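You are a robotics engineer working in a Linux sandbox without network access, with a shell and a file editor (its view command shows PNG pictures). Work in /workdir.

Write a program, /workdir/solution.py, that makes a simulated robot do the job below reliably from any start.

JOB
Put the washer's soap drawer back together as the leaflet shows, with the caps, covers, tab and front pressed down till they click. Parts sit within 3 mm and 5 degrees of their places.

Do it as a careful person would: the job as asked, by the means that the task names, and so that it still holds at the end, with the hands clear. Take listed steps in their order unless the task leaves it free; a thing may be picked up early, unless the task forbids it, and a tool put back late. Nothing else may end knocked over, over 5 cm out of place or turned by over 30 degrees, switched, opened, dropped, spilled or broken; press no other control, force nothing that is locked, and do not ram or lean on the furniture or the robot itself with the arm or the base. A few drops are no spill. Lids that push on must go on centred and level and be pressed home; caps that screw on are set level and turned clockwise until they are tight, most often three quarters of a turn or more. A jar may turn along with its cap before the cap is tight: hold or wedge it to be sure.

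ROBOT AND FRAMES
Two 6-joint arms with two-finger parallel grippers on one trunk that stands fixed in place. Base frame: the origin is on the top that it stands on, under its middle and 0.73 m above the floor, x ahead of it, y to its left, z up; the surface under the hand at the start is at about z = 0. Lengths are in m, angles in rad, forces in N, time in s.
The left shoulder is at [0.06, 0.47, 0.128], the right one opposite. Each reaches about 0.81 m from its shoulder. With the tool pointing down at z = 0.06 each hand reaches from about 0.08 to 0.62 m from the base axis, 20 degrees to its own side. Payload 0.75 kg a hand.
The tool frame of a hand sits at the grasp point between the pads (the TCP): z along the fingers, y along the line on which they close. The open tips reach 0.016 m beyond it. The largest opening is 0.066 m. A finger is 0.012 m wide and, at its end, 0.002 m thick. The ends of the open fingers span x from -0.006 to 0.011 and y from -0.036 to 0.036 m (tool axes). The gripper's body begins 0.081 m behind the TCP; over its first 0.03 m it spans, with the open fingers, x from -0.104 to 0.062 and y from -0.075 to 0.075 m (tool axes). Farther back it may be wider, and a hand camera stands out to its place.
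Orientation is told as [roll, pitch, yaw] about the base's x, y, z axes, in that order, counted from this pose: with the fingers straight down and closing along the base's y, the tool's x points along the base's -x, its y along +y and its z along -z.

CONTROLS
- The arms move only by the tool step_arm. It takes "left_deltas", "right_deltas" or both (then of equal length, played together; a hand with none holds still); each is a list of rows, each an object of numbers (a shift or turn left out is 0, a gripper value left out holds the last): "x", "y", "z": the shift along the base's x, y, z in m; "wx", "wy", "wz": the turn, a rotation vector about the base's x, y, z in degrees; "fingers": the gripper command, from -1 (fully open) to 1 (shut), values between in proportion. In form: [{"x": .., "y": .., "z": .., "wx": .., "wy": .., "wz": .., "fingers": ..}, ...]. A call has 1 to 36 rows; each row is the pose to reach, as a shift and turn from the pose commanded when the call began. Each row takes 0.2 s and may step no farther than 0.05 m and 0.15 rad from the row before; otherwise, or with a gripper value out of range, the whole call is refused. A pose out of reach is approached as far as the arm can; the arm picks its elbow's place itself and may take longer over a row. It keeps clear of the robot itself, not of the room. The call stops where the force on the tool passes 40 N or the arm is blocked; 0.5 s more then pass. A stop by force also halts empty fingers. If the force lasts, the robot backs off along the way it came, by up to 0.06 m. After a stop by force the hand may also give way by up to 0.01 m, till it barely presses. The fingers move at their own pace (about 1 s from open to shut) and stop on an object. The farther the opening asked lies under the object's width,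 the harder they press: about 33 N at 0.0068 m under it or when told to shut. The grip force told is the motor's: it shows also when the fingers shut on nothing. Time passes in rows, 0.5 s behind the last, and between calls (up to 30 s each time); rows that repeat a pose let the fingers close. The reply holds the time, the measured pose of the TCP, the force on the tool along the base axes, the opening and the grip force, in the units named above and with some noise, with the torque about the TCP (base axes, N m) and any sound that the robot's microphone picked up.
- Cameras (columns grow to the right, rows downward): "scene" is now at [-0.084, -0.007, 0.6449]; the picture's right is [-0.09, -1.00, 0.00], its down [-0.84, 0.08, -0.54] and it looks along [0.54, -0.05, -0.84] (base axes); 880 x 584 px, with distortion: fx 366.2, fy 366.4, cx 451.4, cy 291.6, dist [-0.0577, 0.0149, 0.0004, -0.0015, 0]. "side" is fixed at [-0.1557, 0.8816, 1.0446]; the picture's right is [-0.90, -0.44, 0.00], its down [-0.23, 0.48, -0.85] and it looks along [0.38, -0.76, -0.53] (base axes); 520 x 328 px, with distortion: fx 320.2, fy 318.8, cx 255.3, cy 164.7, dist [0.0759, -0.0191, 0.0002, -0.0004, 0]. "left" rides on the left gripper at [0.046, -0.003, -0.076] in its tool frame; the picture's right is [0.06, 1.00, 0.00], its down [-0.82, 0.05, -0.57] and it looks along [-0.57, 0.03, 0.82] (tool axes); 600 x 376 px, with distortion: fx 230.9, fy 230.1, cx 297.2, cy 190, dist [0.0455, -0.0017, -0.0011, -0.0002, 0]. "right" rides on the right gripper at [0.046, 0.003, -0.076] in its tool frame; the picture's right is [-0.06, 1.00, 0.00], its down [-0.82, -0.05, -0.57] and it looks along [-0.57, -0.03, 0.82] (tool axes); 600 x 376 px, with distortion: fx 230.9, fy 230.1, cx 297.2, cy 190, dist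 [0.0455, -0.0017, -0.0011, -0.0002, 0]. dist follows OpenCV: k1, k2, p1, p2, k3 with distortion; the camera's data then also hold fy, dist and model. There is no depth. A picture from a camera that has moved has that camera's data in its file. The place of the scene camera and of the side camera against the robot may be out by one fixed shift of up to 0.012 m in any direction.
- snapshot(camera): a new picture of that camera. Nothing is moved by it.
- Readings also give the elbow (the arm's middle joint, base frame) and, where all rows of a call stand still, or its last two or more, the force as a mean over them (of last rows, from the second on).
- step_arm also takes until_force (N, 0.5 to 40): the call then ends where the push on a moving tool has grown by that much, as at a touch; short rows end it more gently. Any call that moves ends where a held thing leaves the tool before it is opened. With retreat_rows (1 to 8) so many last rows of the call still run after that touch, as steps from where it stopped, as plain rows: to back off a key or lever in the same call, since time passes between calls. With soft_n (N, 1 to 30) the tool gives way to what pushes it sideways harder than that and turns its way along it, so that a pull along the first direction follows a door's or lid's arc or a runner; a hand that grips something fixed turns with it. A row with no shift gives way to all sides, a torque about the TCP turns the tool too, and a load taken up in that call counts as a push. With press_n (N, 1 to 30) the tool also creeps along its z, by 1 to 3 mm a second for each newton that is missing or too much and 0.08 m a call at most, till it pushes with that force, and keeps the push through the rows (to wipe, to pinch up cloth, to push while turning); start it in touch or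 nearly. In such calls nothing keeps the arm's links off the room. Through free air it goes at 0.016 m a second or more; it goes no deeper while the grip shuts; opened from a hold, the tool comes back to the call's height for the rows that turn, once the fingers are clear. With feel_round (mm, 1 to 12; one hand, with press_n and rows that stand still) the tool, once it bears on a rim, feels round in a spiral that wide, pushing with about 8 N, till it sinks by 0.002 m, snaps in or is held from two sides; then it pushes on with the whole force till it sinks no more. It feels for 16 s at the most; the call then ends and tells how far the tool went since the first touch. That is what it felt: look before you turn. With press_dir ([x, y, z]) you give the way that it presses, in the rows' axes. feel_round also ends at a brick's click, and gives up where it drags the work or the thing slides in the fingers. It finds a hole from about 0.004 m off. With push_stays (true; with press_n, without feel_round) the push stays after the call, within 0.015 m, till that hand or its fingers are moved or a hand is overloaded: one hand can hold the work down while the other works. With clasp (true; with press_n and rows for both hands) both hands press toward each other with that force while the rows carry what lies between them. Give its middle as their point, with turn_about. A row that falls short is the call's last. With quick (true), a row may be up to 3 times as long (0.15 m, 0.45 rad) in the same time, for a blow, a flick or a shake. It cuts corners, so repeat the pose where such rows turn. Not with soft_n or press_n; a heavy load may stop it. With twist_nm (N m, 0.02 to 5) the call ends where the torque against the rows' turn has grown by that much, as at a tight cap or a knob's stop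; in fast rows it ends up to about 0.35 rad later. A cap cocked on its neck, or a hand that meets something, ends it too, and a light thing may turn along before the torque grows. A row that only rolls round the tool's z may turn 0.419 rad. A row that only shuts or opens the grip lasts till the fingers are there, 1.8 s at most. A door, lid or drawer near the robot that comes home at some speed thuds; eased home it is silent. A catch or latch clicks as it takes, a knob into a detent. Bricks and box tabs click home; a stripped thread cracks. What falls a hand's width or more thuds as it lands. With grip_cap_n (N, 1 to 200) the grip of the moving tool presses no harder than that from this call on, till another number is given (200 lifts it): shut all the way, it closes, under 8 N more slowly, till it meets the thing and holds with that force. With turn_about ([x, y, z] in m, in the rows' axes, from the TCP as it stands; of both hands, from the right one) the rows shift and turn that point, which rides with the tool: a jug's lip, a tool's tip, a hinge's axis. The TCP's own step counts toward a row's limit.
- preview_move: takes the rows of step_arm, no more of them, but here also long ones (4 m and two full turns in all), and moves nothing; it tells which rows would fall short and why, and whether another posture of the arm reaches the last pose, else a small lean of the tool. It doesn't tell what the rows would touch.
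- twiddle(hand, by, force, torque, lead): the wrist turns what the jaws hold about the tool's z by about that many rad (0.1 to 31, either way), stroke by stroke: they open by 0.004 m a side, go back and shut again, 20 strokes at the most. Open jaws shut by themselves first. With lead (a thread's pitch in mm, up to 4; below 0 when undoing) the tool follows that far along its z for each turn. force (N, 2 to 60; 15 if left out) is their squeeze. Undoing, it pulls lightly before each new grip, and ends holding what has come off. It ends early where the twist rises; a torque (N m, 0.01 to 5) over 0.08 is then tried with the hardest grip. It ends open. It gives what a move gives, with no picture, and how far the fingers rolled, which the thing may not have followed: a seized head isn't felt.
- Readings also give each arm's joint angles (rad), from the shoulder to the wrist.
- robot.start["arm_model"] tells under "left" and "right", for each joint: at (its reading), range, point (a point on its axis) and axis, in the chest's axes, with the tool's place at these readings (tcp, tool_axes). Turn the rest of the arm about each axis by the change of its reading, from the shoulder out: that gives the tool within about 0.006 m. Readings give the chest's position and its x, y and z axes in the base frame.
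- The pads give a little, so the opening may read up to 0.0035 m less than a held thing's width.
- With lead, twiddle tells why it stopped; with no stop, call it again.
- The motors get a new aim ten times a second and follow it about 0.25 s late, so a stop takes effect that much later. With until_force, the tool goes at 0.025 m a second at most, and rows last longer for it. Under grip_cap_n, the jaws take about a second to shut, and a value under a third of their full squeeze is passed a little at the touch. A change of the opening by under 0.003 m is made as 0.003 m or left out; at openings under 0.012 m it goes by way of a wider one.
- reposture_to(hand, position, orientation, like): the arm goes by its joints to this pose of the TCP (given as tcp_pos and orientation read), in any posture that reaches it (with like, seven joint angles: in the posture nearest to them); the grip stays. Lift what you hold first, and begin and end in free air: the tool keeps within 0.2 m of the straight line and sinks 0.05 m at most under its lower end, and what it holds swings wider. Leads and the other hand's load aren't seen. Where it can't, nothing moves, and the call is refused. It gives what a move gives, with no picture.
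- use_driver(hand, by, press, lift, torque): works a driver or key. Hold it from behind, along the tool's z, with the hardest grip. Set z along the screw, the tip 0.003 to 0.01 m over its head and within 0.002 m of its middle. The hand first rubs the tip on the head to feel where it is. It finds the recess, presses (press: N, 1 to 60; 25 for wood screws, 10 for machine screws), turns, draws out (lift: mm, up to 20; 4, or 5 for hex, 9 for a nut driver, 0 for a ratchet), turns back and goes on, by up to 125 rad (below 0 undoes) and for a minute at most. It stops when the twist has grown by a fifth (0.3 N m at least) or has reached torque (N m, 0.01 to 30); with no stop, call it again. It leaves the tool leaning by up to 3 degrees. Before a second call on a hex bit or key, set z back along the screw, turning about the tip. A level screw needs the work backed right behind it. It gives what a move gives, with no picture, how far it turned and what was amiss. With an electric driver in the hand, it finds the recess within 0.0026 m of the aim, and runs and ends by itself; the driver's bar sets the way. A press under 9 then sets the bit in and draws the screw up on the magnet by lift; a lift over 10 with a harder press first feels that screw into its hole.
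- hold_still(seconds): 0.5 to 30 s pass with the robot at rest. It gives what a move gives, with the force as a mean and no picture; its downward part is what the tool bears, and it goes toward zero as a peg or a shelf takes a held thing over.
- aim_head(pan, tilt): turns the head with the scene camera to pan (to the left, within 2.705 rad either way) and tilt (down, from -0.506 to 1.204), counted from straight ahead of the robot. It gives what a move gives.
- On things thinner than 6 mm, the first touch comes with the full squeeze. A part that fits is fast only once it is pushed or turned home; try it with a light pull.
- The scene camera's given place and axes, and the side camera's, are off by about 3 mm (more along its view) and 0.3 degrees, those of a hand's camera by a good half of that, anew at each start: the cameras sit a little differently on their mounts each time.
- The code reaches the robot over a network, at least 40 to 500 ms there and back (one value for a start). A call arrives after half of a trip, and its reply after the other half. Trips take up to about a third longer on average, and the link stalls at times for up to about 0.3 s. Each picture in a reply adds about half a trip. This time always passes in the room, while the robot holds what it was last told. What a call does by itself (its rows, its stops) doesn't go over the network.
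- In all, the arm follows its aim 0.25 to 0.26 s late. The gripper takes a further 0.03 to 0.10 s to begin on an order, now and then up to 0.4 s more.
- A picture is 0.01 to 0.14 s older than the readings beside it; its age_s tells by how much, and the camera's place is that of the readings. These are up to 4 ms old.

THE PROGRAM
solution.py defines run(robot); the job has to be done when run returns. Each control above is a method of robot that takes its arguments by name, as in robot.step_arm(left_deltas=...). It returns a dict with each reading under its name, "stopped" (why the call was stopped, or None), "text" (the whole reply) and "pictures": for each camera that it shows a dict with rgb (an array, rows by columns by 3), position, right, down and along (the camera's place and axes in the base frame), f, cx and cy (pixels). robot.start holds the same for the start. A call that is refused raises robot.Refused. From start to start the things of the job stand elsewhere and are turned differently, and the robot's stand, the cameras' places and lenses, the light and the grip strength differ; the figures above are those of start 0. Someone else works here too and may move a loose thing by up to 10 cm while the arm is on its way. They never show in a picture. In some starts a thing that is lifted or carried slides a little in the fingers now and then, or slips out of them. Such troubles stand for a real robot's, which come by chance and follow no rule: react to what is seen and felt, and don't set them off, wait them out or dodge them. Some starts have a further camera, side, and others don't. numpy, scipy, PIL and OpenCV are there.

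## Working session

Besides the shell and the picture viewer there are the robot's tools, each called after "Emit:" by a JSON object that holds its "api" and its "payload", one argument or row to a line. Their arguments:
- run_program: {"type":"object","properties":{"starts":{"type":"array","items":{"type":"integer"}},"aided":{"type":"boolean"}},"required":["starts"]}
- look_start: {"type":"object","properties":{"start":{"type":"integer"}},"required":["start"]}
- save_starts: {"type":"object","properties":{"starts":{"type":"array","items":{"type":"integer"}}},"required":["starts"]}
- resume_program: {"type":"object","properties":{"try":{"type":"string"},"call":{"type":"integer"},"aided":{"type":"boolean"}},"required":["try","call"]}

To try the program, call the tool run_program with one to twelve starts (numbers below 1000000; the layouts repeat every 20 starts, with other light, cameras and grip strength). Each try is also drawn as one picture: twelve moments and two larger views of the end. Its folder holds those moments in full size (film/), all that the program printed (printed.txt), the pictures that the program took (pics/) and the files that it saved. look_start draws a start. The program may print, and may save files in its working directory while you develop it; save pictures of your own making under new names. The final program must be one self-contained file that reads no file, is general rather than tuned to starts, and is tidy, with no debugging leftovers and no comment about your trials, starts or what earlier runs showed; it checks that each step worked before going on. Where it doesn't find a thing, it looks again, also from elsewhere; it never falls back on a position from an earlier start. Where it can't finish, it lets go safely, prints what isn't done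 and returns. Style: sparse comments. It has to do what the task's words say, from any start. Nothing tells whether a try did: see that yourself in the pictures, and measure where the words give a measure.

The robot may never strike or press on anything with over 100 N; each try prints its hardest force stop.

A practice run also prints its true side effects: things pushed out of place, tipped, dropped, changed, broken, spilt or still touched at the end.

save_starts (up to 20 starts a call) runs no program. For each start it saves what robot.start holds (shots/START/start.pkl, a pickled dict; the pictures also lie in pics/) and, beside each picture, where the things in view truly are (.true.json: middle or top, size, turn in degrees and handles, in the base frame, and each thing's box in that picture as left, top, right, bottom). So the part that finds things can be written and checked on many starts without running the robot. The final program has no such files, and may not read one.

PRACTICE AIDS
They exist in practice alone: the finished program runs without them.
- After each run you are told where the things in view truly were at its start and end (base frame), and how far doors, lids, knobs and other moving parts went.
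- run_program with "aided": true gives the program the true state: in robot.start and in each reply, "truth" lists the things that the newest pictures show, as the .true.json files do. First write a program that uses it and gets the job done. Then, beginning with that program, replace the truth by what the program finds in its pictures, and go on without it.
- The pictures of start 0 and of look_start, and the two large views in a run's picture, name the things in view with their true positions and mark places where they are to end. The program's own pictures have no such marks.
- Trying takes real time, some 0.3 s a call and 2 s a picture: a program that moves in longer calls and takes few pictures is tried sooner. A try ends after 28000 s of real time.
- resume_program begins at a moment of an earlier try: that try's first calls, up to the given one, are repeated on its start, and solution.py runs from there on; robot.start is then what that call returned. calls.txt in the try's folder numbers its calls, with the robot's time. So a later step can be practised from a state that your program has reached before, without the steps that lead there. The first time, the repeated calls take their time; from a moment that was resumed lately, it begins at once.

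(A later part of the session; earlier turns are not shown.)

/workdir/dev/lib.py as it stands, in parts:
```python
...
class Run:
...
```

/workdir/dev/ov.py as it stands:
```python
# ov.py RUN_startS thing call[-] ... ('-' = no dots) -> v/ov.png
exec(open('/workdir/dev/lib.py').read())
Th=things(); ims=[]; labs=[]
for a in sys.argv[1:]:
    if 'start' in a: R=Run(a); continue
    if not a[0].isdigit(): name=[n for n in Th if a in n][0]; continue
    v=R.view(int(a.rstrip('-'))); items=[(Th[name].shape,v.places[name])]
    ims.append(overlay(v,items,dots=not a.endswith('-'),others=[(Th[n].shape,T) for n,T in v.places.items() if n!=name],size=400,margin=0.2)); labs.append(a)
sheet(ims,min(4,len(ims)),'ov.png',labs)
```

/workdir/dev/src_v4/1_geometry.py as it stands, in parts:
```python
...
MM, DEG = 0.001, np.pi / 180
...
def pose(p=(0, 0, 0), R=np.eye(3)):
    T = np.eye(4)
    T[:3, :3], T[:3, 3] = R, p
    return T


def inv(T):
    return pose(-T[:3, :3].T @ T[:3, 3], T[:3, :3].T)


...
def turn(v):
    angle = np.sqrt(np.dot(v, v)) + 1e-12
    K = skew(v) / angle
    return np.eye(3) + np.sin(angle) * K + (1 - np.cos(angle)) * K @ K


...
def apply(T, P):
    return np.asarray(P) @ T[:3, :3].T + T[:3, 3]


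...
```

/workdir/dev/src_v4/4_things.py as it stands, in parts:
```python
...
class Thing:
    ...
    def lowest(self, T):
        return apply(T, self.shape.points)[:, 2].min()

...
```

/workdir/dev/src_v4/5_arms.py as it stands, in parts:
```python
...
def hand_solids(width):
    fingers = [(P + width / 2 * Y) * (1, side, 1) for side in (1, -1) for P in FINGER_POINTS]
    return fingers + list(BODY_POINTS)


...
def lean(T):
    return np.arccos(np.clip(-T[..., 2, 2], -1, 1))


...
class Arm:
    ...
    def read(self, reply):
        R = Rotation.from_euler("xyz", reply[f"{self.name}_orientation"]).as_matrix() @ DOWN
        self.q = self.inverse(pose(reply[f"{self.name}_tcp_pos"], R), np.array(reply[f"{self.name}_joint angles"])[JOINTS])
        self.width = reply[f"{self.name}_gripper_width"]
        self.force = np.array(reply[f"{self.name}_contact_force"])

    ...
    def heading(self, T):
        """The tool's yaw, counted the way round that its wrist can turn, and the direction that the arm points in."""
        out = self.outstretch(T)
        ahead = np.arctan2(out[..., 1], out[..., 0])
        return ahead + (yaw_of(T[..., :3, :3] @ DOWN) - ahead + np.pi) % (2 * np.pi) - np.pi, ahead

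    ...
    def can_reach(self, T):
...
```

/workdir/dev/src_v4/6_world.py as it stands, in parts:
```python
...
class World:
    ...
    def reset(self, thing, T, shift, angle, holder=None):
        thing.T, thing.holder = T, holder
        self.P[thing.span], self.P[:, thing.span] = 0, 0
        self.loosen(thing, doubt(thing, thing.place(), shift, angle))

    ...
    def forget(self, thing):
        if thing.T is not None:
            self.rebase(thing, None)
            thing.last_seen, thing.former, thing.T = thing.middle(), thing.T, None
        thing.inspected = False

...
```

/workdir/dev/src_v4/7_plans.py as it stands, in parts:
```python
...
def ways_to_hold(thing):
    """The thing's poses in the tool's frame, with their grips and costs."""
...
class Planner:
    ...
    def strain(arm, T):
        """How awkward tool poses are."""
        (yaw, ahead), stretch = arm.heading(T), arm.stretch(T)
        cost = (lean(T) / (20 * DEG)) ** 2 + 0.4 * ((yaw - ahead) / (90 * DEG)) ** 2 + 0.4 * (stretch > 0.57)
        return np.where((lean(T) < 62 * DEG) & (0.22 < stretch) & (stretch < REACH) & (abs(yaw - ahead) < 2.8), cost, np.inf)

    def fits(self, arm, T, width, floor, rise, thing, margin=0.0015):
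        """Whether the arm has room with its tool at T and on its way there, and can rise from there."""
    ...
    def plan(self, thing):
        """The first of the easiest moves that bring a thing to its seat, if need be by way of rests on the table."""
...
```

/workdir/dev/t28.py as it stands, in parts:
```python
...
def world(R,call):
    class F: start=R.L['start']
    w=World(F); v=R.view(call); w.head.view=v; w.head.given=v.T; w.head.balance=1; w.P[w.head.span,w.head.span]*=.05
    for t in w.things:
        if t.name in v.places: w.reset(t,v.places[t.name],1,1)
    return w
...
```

```bash
cd /workdir; f(){ echo "== $1"; awk -F'[][ ]' -v a=$2 -v b=$3 '$2>=a && $2<=b' runs/$1/debug.txt | grep -v "tub ok" | cut -c1-190; }; f 014_start33 16 82 | grep -v "track scene"; for s in 20 21 23 25 26 28 29 30 31 33 35 39; do awk '/INSERT release tab/{on=1} /CONFIRM release/{on=0} on&&/slide right \[ *-0\. +-0\. +-/' runs/014_start$s/debug.txt | sed -E 's/.*F \[[^]]* ([-0-9.]+) *\] w [0-9.]+ seat (\[[^]]*\]).*/\2 F\1/' | head -3 | tr '\n' ' '; echo " <- $s"; done
```

```text
== 014_start33
[16 56s]     move right 24 miss [-1.4 -0.1  0.5] 1.5deg F [1.5 2.2 0.2] w 65.9 tcp [ 344.9 -146.   130.3]
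[18 61s]     move right 23 miss [-0.   0.7  6.3] 0.7deg F [ 1.1  0.3 -2. ] w 65.9 tcp [ 330.  -469.3  196.3]
[18 61s] OVERVIEW
[19 61s] INSPECT bleach cap
[20 65s]     move left 11 miss [-1.5  0.3  3.7] 0.8deg F [ 1.2 -0.1  1.1] w 65.9 tcp [280.4 272.6  87.2]
[21 65s]   track left tub FAIL 0/0.00/0 0/0.00/0  [375.1 -62.7  28.9] err [ 0.1  2.3 -0.1]
[21 65s]   find FAILED left bleach cap 28/0.61/1/-0.1 28/0.61/1/0.1 46/0.50/1/0.0 46/0.50/1/-0.0 cpu 20
[21 65s] INSPECT bleach cap
[22 69s]     move left 15 miss [-0.  -0.6  3. ] 1.5deg F [-3.1  1.1 -0.6] w 65.9 tcp [286.8 272.   86.5]
[23 69s]   find FAILED left bleach cap 42/0.99/6/1.0 28/0.96/5/1.0 55/0.50/1/-0.0 55/0.50/1/0.0 cpu 21
[23 69s] OVERVIEW
[24 75s]     move left 18 miss [0.5 1.1 1.5] 0.2deg F [-0.6 -0.9 -1.6] w 65.9 tcp [330.5 471.1 191.5]
[25 75s]   find ok scene bleach cap 55/0.95/11/0.1 55/0.95/11/-0.1 55/0.95/11/-0.0 55/0.95/11/0.1 cpu 21
[25 75s] INSPECT bleach cap
[26 79s]     move left 13 miss [-3.   0.4  2.5] 1.4deg F [0.3 0.7 0.5] w 65.9 tcp [311.2 238.4  85.2]
[27 79s]   track left tub FAIL 0/0.00/0 0/0.00/0  [375.2 -62.7  28.9] err [ 0.2  2.3 -0.1]
[27 79s]   track left bleach cap ok 55/1.00/16 55/1.00/16  at [312.7 232.7  17.7] up 0.03 yaw 142 err [-3.3  0.7  0.7]
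[27 79s]   find ok left bleach cap 55/0.98/14/0.0 55/0.98/14/-0.0 55/0.98/13/0.1 55/0.98/13/-0.0 cpu 22
[27 79s] PLAN bleach cap left table  cost 2 pick yaw -38 lean 1; goal yaw -90 lean 2 cpu 22
[28 83s]     move left 11 miss [-4.1 -1.5 -1.7] 1.1deg F [ 0.6 -0.9 -0.1] w 65.9 tcp [303.8 235.   82.7]
[29 83s]   track left bleach cap ok 55/1.00/15 55/1.00/15  at [313.3 232.9  17.4] up 0.02 yaw 141 err [-2.7  0.9  0.4]
[29 83s] NOTE top False 0.0
[29 83s] PICK bleach cap
[30 84s]     move left 3 miss [0.3 0.5 3.4] 0.7deg F [-1.  -0.8  2. ] w 32.0 tcp [308.9 237.1  56.5]
[30 84s]     settle left 0 miss [0.2 0.4 3.4] 0.7deg F [-1.  -0.8  2. ] w 32.0 tcp [308.9 237.1  56.5]
[31 84s]   track left bleach cap ok 55/1.00/14 55/1.00/14  at [313.5 232.9  17.7] up 0.01 yaw 141 err [-2.5  0.9  0.7]
[31 84s]     settle left 0 miss [ 0.3 -0.2  3. ] 0.8deg F [-1.  -0.8  2. ] w 32.0 tcp [309.  236.7  56.3]
[32 86s]     slide left [  0.1  -0.2 -27. ] F [-1.1 -1.   0.7] w 32.0 tcp [309.2 237.4  29.4]
[32 86s]     settle left 0 miss [0.1 0.8 0.1] 0.7deg F [-1.1 -1.   0.7] w 32.0 tcp [309.2 237.4  29.4]
[33 88s]     fingers left 0 -> 17.3
[34 90s]     slide left [ 0.  0. 40.] F [-0.2  0.3 -1.9] w 17.9 at [310.5 238.   47.1] up 0.04 yaw 142
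[35 90s]   track left bleach cap ok 38/0.89/8 38/0.92/9  at [310.7 237.7  47. ] up 0.03 yaw 142 err [-2.3  0.7  0. ]
[35 90s] PLAN bleach cap left table held cost 1 pick yaw -38 lean 1; goal yaw -90 lean 1 cpu 22
[35 90s] SET_DOWN bleach cap
[36 94s]     move left 17 miss [-4.3  0.9 -8.4] 0.8deg F [ 1.4 -0.5  1.1] w 17.3 at [165.6 -88.9  31.5] up 0.01 yaw 90
[37 94s]   track left bleach cap ok 36/0.92/9 36/0.92/9  at [165.6 -89.4  31.3] up 0.02 yaw 90 err [ 1.6 -0.4  1.3]
[38 96s]     move left 2 miss [ 0.9  0.4 -4.2] 0.5deg F [ 0.4 -0.2  0.9] w 17.3 at [170.9 -89.5  15.7] up 0.01 yaw 90
[39 97s]     slide left [-0. -0. -5.] F [ 0.5 -0.3  4.2] w 17.3 at [170.9 -88.7  10.7] up 0.01 yaw 90
[40 98s]     slide left [0.  0.  1.5] F [-0.1 -0.6  3.5] w 17.3 tcp [171.1 -82.4  21.8]
[41 99s]     fingers left 29 -> 29.1
[42 101s]     slide left [ 0.1  0.5 45. ] F [-0.3  0.  -2.4] w 29.1 tcp [170.5 -78.4  46.7]
[42 101s] PLAN bleach cap left table  cost 32 pick yaw -90 lean 58; goal yaw 0 lean 32 cpu 23
[43 105s]     move left 16 miss [-4.6  3.  -1.7] 1.9deg F [ 0.2 -0.2  0.9] w 65.9 tcp [165.9 -22.6  45.6]
[44 105s]   track left bleach cap ok 55/0.96/14 55/0.98/15  at [171.1 -89.2   9.9] up -0.00 yaw 90 err [ 2.1 -0.2  0.9]
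[44 105s] NOTE top True -0.0
[44 105s] PLAN bleach cap left table  cost 32 pick yaw -90 lean 58; goal yaw 0 lean 32 cpu 23
[45 106s]     move left 2 miss [-5.8  3.5 -4.6] 2.3deg F [-0.7  1.7  1.9] w 65.9 tcp [165.5 -22.6  42.7]
[46 106s]   track left bleach cap ok 55/0.96/15 55/0.98/15  at [171.2 -89.8   9.8] up -0.00 yaw 90 err [ 2.2 -0.8  0.8]
[46 106s] PICK bleach cap
[47 108s]     move left 3 miss [-5.4  2.2 -4.3] 2.0deg F [-0.3  2.7  1.2] w 32.0 tcp [165.9 -50.8  26.5]
[48 110s]     settle left 1 miss [-0.2  0.2  0.1] 0.4deg F [-0.3  2.1  0.6] w 32.0 tcp [171.  -52.9  30.9]
[49 110s]   track left bleach cap ok 55/0.93/14 55/0.95/15  at [171.3 -90.4   9.8] up -0.00 yaw 90 err [ 2.3 -1.4  0.8]
[50 112s]     slide left [  0.2 -21.3 -12.6] F [-0.2  1.   1.4] w 32.0 tcp [171.1 -74.6  18.9]
[50 112s]     settle left 0 miss [-0.2 -0.6  0.8] 0.4deg F [-0.2  1.   1.4] w 32.0 tcp [171.1 -74.6  18.9]
[51 114s]     fingers left 0 -> 17.3
[52 116s]     slide left [ 0.  0. 40.] F [ 0.5  0.4 -1.2] w 17.3 at [169.2 -88.4  35.9] up 0.02 yaw 90
[53 116s]   track left bleach cap FAIL 16/0.56/2 16/0.56/2  at [169.3 -88.8  35.8] up 0.02 yaw 90 err [ 2.3 -0.8  0.8]
[53 116s]   track left bleach cap FAIL 16/0.50/2 16/0.50/2  at [169.3 -88.8  35.8] up 0.02 yaw 90 err [ 2.3 -0.8  0.8]
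[53 116s]   track left bleach cap FAIL 16/0.50/2 16/0.50/2  at [169.3 -88.8  35.8] up 0.02 yaw 90 err [ 2.3 -0.8  0.8]
[53 116s] PUT_AWAY bleach cap
[53 116s] SET_DOWN bleach cap
[54 118s]     move left 6 miss [-5.5  1.2 -0.5] 2.1deg F [-0.3 -1.7 -0.8] w 17.3 at [163.9 -13.7  39.7] up 0.04 yaw 89
[55 118s]   track left bleach cap FAIL 19/0.58/3 19/0.58/3  at [164.  -13.6  39.5] up 0.04 yaw 88 err [ 1.  -0.6  3.5]
[55 118s]   track left bleach cap FAIL 19/0.58/3 19/0.58/3  at [164.  -13.6  39.5] up 0.04 yaw 88 err [ 1.  -0.6  3.5]
[55 118s]   track left bleach cap FAIL 19/0.58/3 19/0.58/3  at [164.  -13.6  39.5] up 0.04 yaw 88 err [ 1.  -0.6  3.5]
[56 119s]     move left 3 miss [-5.6  2.  -3.3] 2.3deg F [-0.6 -0.1  1.7] w 17.3 at [163.8 -12.8  16.8] up 0.04 yaw 88
[57 120s]     slide left [-0. -0. -5.] F [-0.8  2.3  3.6] w 17.3 at [164.  -13.9  15.2] up 0.03 yaw 89
[58 122s]     slide left [-0. -0. -5.] F [-0.4  3.2  6.8] w 17.3 at [164.  -14.8  15. ] up 0.02 yaw 88
[59 123s]     slide left [0.  0.  3.2] F [ 0.3 -2.5  4.1] w 17.3 tcp [164.9   0.5  24.1]
[60 124s]     fingers left 29 -> 29.1
[61 126s]     slide left [ 1.7 37.2 25.2] F [ 0.4 -2.8 -2.2] w 29.1 tcp [164.1  39.5  38.6]
[61 126s] OVERVIEW
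[62 133s]     move left 31 miss [ 2.1 -2.5  4.6] 1.6deg F [-2.3 -0.1 -1.2] w 29.1 tcp [332.1 467.5 194.6]
[63 133s]   find ok scene bleach cap 54/1.00/15/0.0 54/1.00/15/-0.0 54/1.00/15/0.0 55/1.00/10/1.0 cpu 24
[63 133s] INSPECT bleach cap
[64 139s]     move right 21 miss [-1.4 -0.9 -3.4] 1.1deg F [1.8 0.3 1.4] w 65.9 tcp [158.  -17.6  73. ]
[65 139s]   track right bleach cap ok 54/1.00/16 54/1.00/16  at [162.5 -14.   10.6] up -0.00 yaw 87 err [-0.5  1.   1.6]
[65 139s]   find ok right bleach cap 54/1.00/15/0.0 54/1.00/15/0.0 54/1.00/15/-0.0 54/0.99/12/0.1 cpu 25
[65 139s] PLAN bleach cap left table  cost 32 pick yaw -93 lean 58; goal yaw 15 lean 32 cpu 25
[66 144s]     move right 20 miss [1.6 0.6 3.1] 0.9deg F [-1.4 -0.8 -2.1] w 65.9 tcp [ 331.6 -469.4  193.1]
[67 152s]     move left 32 miss [-8.   3.2 -1.7] 2.4deg F [-0.1 -0.6  1.1] w 65.9 tcp [158.2  52.2  46.1]
[68 152s]   track left bleach cap ok 55/0.98/15 55/0.96/15  at [163.3 -14.3   9.5] up 0.00 yaw 87 err [0.3 0.7 0.5]
[68 152s] NOTE top True 0.0
[68 152s] PLAN bleach cap left table  cost 32 pick yaw -93 lean 58; goal yaw 15 lean 32 cpu 25
[69 153s]     move left 3 miss [-6.4  3.7 -4. ] 2.4deg F [-0.7  0.9  1.4] w 65.9 tcp [160.6  52.4  42.9]
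[70 153s]   track left bleach cap ok 55/0.93/14 55/0.95/15  at [163.3 -14.4   9.4] up -0.00 yaw 87 err [0.3 0.6 0.4]
[70 153s] PICK bleach cap
[71 155s]     move left 3 miss [-6.5  2.5 -3.3] 2.3deg F [-0.2  3.   0.9] w 32.0 tcp [159.   24.8  26.9]
[73 159s]     settle left 2 miss [ 0.3  0.  -1. ] 0.1deg F [-0.5  2.5  2.1] w 32.0 tcp [165.7  22.4  29.3]
[74 159s]   track left bleach cap ok 55/0.93/14 55/0.95/14  at [163.2 -14.7   9.3] up -0.00 yaw 87 err [0.2 0.3 0.3]
[75 161s]     slide left [ -1.3 -21.  -11.5] F [0.4 3.9 1.7] w 32.0 tcp [165.    1.9  17.3]
[75 161s]     settle left 0 miss [ 0.9  0.1 -0.2] 0.3deg F [0.4 3.9 1.7] w 32.0 tcp [165.    1.9  17.3]
[76 163s]     fingers left 0 -> 17.3
[77 165s]     slide left [ 0.  0. 40.] F [ 0.6  0.6 -2.3] w 17.3 at [160.8 -12.8  39.2] up 0.00 yaw 87
[78 165s]   track left bleach cap FAIL 16/0.38/2 16/0.44/2  at [161.  -13.2  38.7] up 0.01 yaw 86 err [ 1.   0.8 -0.3]
[78 165s]   track left bleach cap FAIL 16/0.50/2 16/0.50/2  at [161.  -13.2  38.7] up 0.01 yaw 86 err [ 1.   0.8 -0.3]
[78 165s]   track left bleach cap FAIL 16/0.50/2 16/0.50/2  at [161.  -13.2  38.7] up 0.01 yaw 86 err [ 1.   0.8 -0.3]
[78 165s] PUT_AWAY bleach cap
[78 165s] SET_DOWN bleach cap
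[79 166s]     move left 3 miss [-7.4  2.3 -3.5] 2.1deg F [-0.4  2.   0.3] w 17.3 at [162.1 -12.5  36.2] up 0.03 yaw 85
[80 166s]   track left bleach cap FAIL 16/0.56/3 16/0.56/3  at [162.3 -12.6  36. ] up 0.03 yaw 85 err [ 1.3  1.4 -1. ]
[80 166s]   track left bleach cap FAIL 16/0.56/3 16/0.56/3  at [162.3 -12.6  36. ] up 0.03 yaw 85 err [ 1.3  1.4 -1. ]
[80 166s]   track left bleach cap FAIL 16/0.50/3 15/0.47/2  at [162.3 -12.6  36. ] up 0.03 yaw 85 err [ 1.3  1.4 -1. ]
[81 168s]     move left 3 miss [-5.1  2.  -2.1] 1.9deg F [-0.4  0.4  1.7] w 17.3 at [164.4 -12.9  17.7] up 0.02 yaw 85
[82 169s]     slide left [-0. -0. -5.] F [ 0.9 -0.8  1.3] w 17.3 at [164.4 -12.8  12.1] up 0.02 yaw 85
[-0.   0.1 14.8] F0.7 [ 0.3  0.5 10.4] F7.4 [ 0.2 -0.1 13.4] F0.7  <- 20
[-0.5 -0.1 12.7] F0.4 [-0.4 -0.1  5. ] F1.7 [0.1 0.1 3.2] F2.  <- 21
[ 0.6 -0.2 14.4] F-0.1 [ 0.4 -0.3  6.3] F1. [ 0.3 -0.5  2.8] F0.5  <- 23
[ 0.2  0.2 13.9] F0.3 [0.1 0.3 9.2] F5.9 [0.2 0.5 9.2] F10.9  <- 25
[-0.5 -0.9 11.9] F-0.4 [-0.1  0.1  7.1] F0.5 [-0.1  0.   2.9] F1.6  <- 26
[ 0.3 -0.1 14.3] F1. [0.3 0.5 7.4] F0.6 [0.1 0.4 3.9] F0.9  <- 28
[-0.2 -0.8 11.6] F0.3 [-0.7 -0.5  2.7] F0.5 [-0.4 -0.3  0.6] F0.  <- 29
[-0.6 -0.3 12.7] F0.6 [-0.5  0.3  6.9] F0.9 [-0.5  0.3  3.1] F0.6  <- 30
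[ 0.7  0.3 15.1] F0.2 [0.3 0.3 9.7] F6.3 [0.4 0.3 9.7] F6.8  <- 31
[-0.5 -0.1 14.6] F-0.4 [-0.3  0.   7.6] F-0.6 [-0.6 -0.4  3.6] F-0.1  <- 33
[ 0.4  0.3 14.3] F1.3 [-0.4 -0.3  5.6] F1.2 [0.1 0.2 4.1] F1.1  <- 35
[ 0.1  0.2 13.1] F0.3 [-0.4 -0.1  5.5] F-0.3 [-0.2  0.2  2.4] F0.3  <- 39
```

```bash
cd /workdir; f(){ echo "== $1"; awk -F'[][ ]' -v a=$2 -v b=$3 '$2>=a && $2<=b' runs/$1/debug.txt | grep -v "tub ok" | cut -c1-190; }; grep "front panel" runs/014_start20/debug.txt | head -3 | cut -c1-200;  f 014_start20 603 613; cd dev; cat t23.py; python3 t23.py 014_start20 panel 606 608 | tail -3
```

```text
[4 7s]   track scene front panel ok 338/0.80/78 338/0.82/78  at [ 462.2 -376.2   33.9] up 0.66 yaw 180 err [-76.8  -1.2  20.9]
[4 7s]   find ok scene front panel 330/0.84/36/0.7 206/0.90/36/-1.0 278/0.82/26/-0.0 278/0.82/26/-0.0 cpu 42
[19 78s]   track scene front panel ok 338/0.75/76 338/0.78/77  at [ 464.2 -374.    34.3] up 0.66 yaw 180 err [-74.8   1.   21.3]
== 014_start20
[603 1226s]     slide left [-0.6  0.9 45. ] F [ 1.2 -0.9 -2.5] w 28.0 tcp [312.3  -5.6  68.2]
[603 1226s] CONFIRM short cap
[603 1226s] HOME short cap
[603 1226s] OVERVIEW
[604 1231s]     move left 19 miss [-1.8  2.6  6. ] 0.6deg F [-0.2 -0.6 -0.8] w 28.0 tcp [328.2 472.6 196. ]
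[605 1235s]     move right 14 miss [ 2.8 -0.6  2.2] 0.8deg F [-2.4  0.3 -1.4] w 65.8 tcp [ 332.8 -470.6  192.2]
[606 1235s]   track scene leaflet ok 155/0.99/46 155/0.99/46  [593.6 -19.3 133.3] 
[606 1235s]   track scene right gate ok 123/0.96/24 123/0.95/24  at [170.9 -15.8  41.7] up 1.00 yaw -180 err [-3.1  0.2  5.7]
[606 1235s]   track scene front panel ok 340/0.63/63 342/0.64/66  at [ 460.  -366.9   44.2] up 0.67 yaw -179 err [-79.    8.1  31.2]
[606 1235s] INSPECT front panel
[607 1238s]     move right 6 miss [ 1.  -1.7 -2.8] 0.4deg F [-2.9 -1.4 -1.1] w 65.8 tcp [ 436.7 -371.6  167.7]
[608 1238s]   track right tub FAIL 56/0.80/12 54/0.80/12  [377.8 -68.9  28.7] err [-1.2  0.1 -0.3]
[608 1238s]   track right front panel ok 233/0.81/50 233/0.81/50  at [ 539.9 -374.1   11.9] up -0.02 yaw -1 err [ 0.9  0.9 -1.1]
[608 1238s]   find ok right front panel 231/0.81/21/-0.0 231/0.81/21/-0.0 231/0.81/20/-0.0 188/0.60/5/1.0 cpu 120
[608 1238s] TROUBLE no hand can bring the front panel from where it is to its place
[608 1238s] OVERVIEW
[609 1250s]     move right 6 miss [ 1.5 -2.3  3.5] 0.4deg F [2.9 0.7 0.7] w 65.8 tcp [ 331.5 -472.3  193.5]
[610 1250s]   track scene leaflet ok 155/0.99/46 155/0.99/46  [593.7 -19.3 133.3] 
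[610 1250s]   track scene right gate ok 123/0.96/24 123/0.94/24  at [170.9 -15.8  41.7] up 1.00 yaw -180 err [-3.1  0.2  5.7]
[610 1250s]   track scene front panel ok 278/0.83/68 278/0.83/68  at [ 546.5 -379.4   11.4] up -0.05 yaw -0 err [ 7.5 -4.4 -1.6]
[610 1250s]   find ok scene front panel 278/0.82/28/-0.0 278/0.82/27/-0.0 278/0.82/27/-0.0 278/0.82/26/-0.0 cpu 142
[610 1250s] INSPECT front panel
[611 1275s]     move right 8 miss [-2.7  1.  -5.2] 0.4deg F [-4.2 -0.4 -1.3] w 65.8 tcp [ 519.5 -381.5  132.6]
[612 1275s]   track right tub FAIL 0/0.00/0 0/0.00/0  [377.8 -68.8  28.7] err [-1.2  0.2 -0.3]
[612 1275s]   track right front panel ok 243/0.86/58 243/0.87/59  at [ 541.7 -372.2    7.1] up 0.02 yaw 0 err [ 2.7  2.8 -5.9]
[612 1275s]   find ok right front panel 243/0.84/27/-0.0 243/0.83/26/-0.0 368/0.48/3/-1.0 305/0.48/2/-1.0 cpu 152
[612 1275s] TROUBLE no hand can bring the front panel from where it is to its place
[612 1275s] OVERVIEW
[613 1288s]     move right 8 miss [ 1.5 -0.2  2.7] 0.5deg F [1.9 0.2 1.2] w 65.8 tcp [ 331.5 -470.2  192.7]
exec(open('/workdir/dev/lib.py').read())
Th=things(); ims=[]; labs=[]
for a in sys.argv[1:]:
    if 'start' in a: R=Run(a); continue
    if not a[0].isdigit(): names=[n for n in Th if any(b in n for b in a.split(','))]; continue
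    v=R.view(int(a.rstrip('-'))); k=1.3; im=cv2.resize(v.rgb[...,::-1],None,fx=k,fy=k,interpolation=cv2.INTER_CUBIC)
    for name in names if not a.endswith('-') else ():
        uv,n,o,t,J=trace(v,Th[name].shape,v.places[name],[(Th[n].shape,T) for n,T in v.places.items() if n!=name])
        if not len(uv): continue
        at,w=edge_candidates(v,Th[name].shape,uv,n,o,t,3); hit=((abs(at)<1)&(w>0.1)).any(1)
        for p,g in zip((uv+.5)*k-.5,hit): cv2.circle(im,(int(p[0]*16),int(p[1]*16)),16,(0,255,0) if g else (0,0,255),-1,cv2.LINE_AA,4)
    ims.append(cv2.resize(im,(780,489)) if v.cam=='scene' else cv2.rotate(im,cv2.ROTATE_180)[:489,:780].copy()); labs.append(a)
sheet(ims,2,'ov.png',labs)
```

```bash
cd /workdir/dev; python3 t23.py 014_start20 panel 4 610 608 612
```

```text
(no output)
```

View /workdir/v/ov.png

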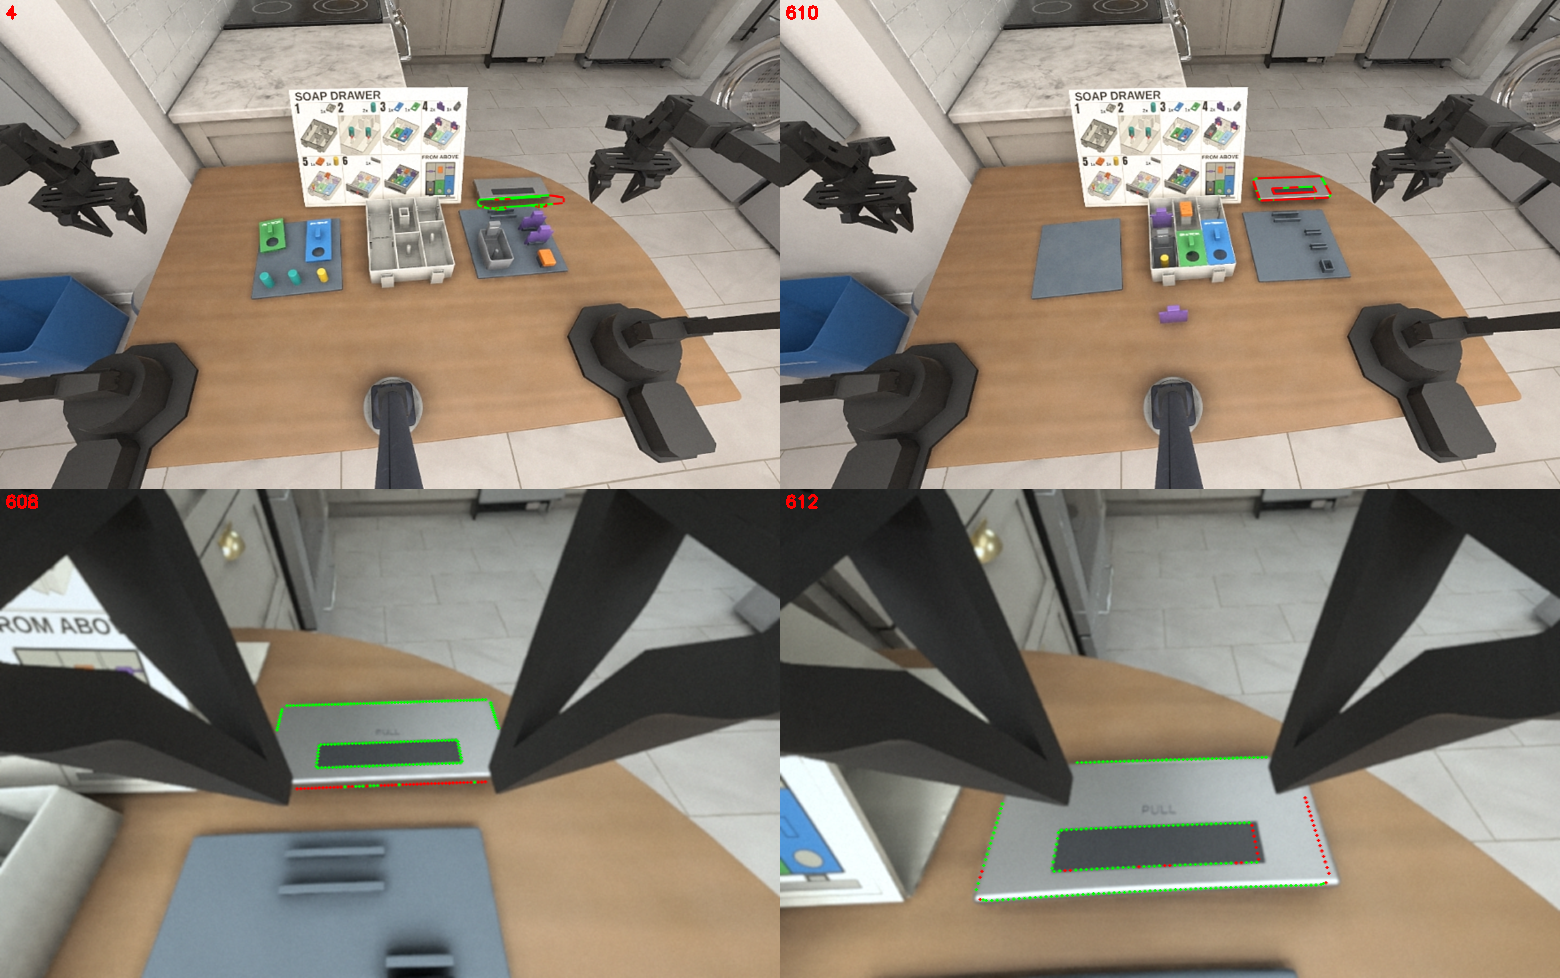

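```bash
cd /workdir/dev; cat > t30.py <<'EOF'
exec(open('/workdir/dev/t28.py').read().split("if __name__")[0])
R=Run('014_start20'); w=world(R,610)
p=w.parts[-1]; w.forget(w.parts[4])
Rf=turn(90*DEG*Y); T=pose((0.539,-0.375,0.0128)-Rf@p.shape.centre,Rf); w.reset(p,T,1,1); p.top_known=True
print(p.lowest(T), p.shape.centre, p.shape.size)
pl=Planner(w); ways=ways_to_hold(p)
for g in p.grips: print(g.point*1000,g.axis,sum(x[1] is g for x in ways))
arm=w.arms[1]
for h,g,c in ways:
    if g.square: continue
    tool=T@inv(h); s=pl.strain(arm,tool)
    if np.isfinite(s): print(g.point*1000,'lean',lean(tool)/DEG,'head',np.array(arm.heading(tool))/DEG,'low',apply(tool,np.vstack(hand_solids(g.opening)))[:,2].min()*1000,pl.fits(arm,tool,g.opening,0,0.04,p,-0.001),arm.can_reach(tool))
try: m=pl.plan(p); print('plan',m.goal)
except Trouble as e: print(e)
EOF
python3 t30.py
```

```text
0.00015000000000067217 [0.   0.   0.04] [0.03 0.2  0.08]
[-4.1  0.  70. ] [1. 0. 0.] 108
[  9. -55.  49.] [0. 1. 0.] 18
[ 9. 55. 49.] [0. 1. 0.] 18
[ -1.3 -20.    6.6] [ 0.79  0.   -0.62] 0
[-1.3 20.   6.6] [ 0.79  0.   -0.62] 0
[ -1.3 -20.   75.4] [0.79 0.   0.62] 0
[-1.3 20.  75.4] [0.79 0.   0.62] 0
no hand can bring the front panel from where it is to its place
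```

```bash
cd /workdir/dev; python3 ov.py 014_start33 "bleach cap" 21 23 35 53 78 80 014_start39 "softener cap" 102 104 2>&1 | tail -2
```

```text
                                                         ~~~~~~~~^^^^^^
KeyError: 'bleach cap'
```

View /workdir/v/ov.png

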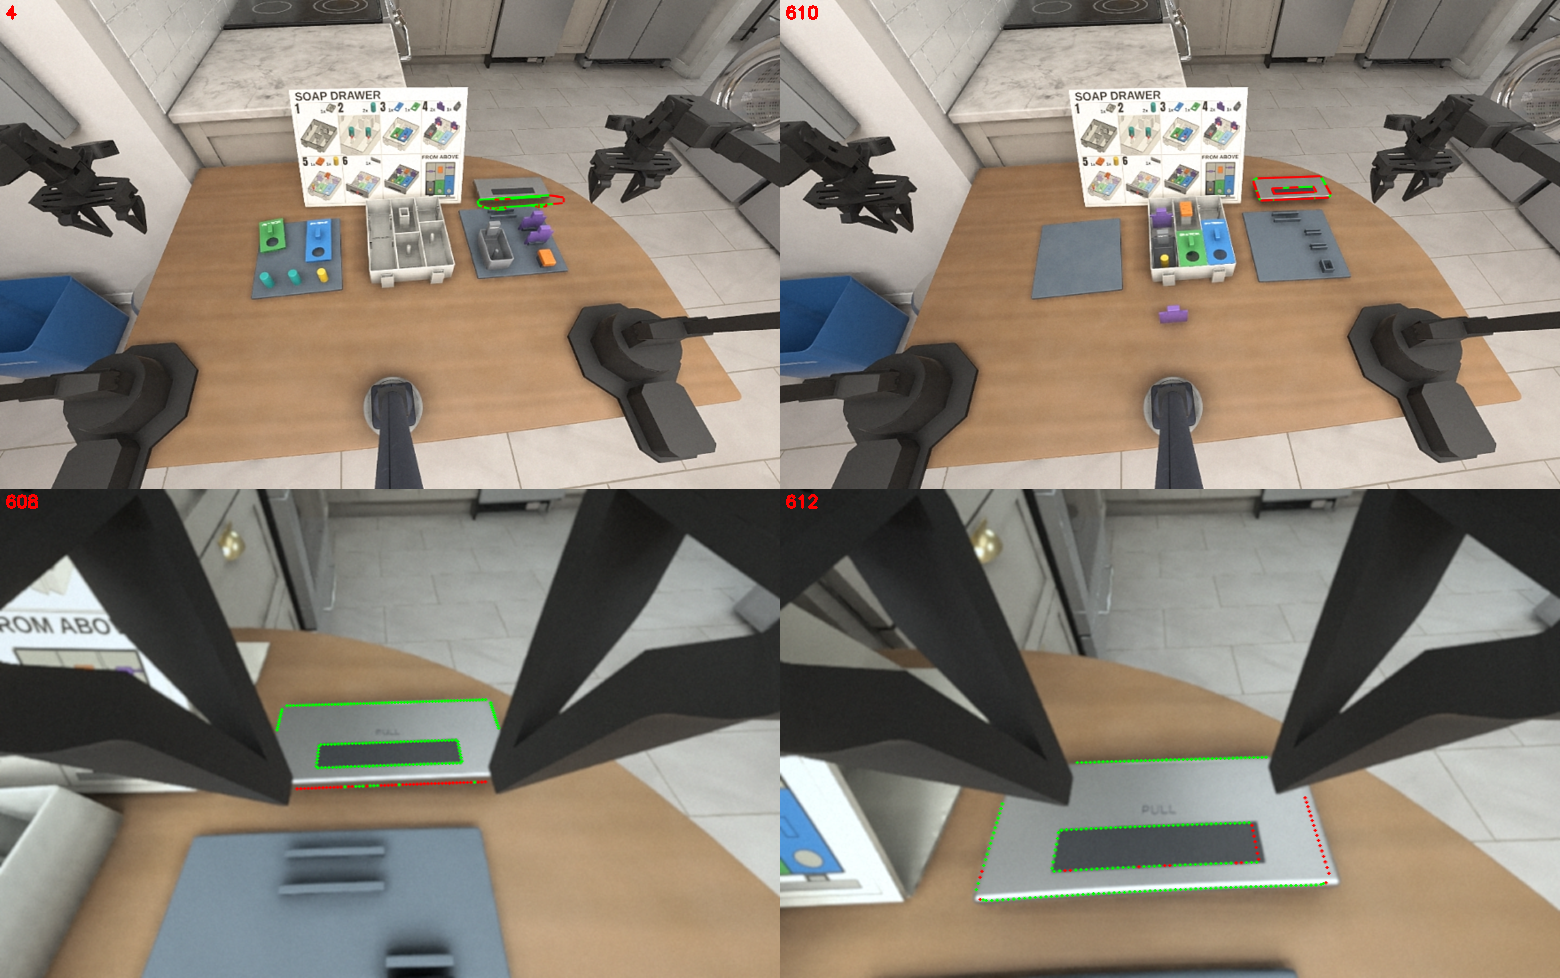

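```bash
cd /workdir/dev; python3 ov.py 014_start33 "bleach cap" 35 53 78 80 2>&1 | tail -2
```

```text
(no output)
```

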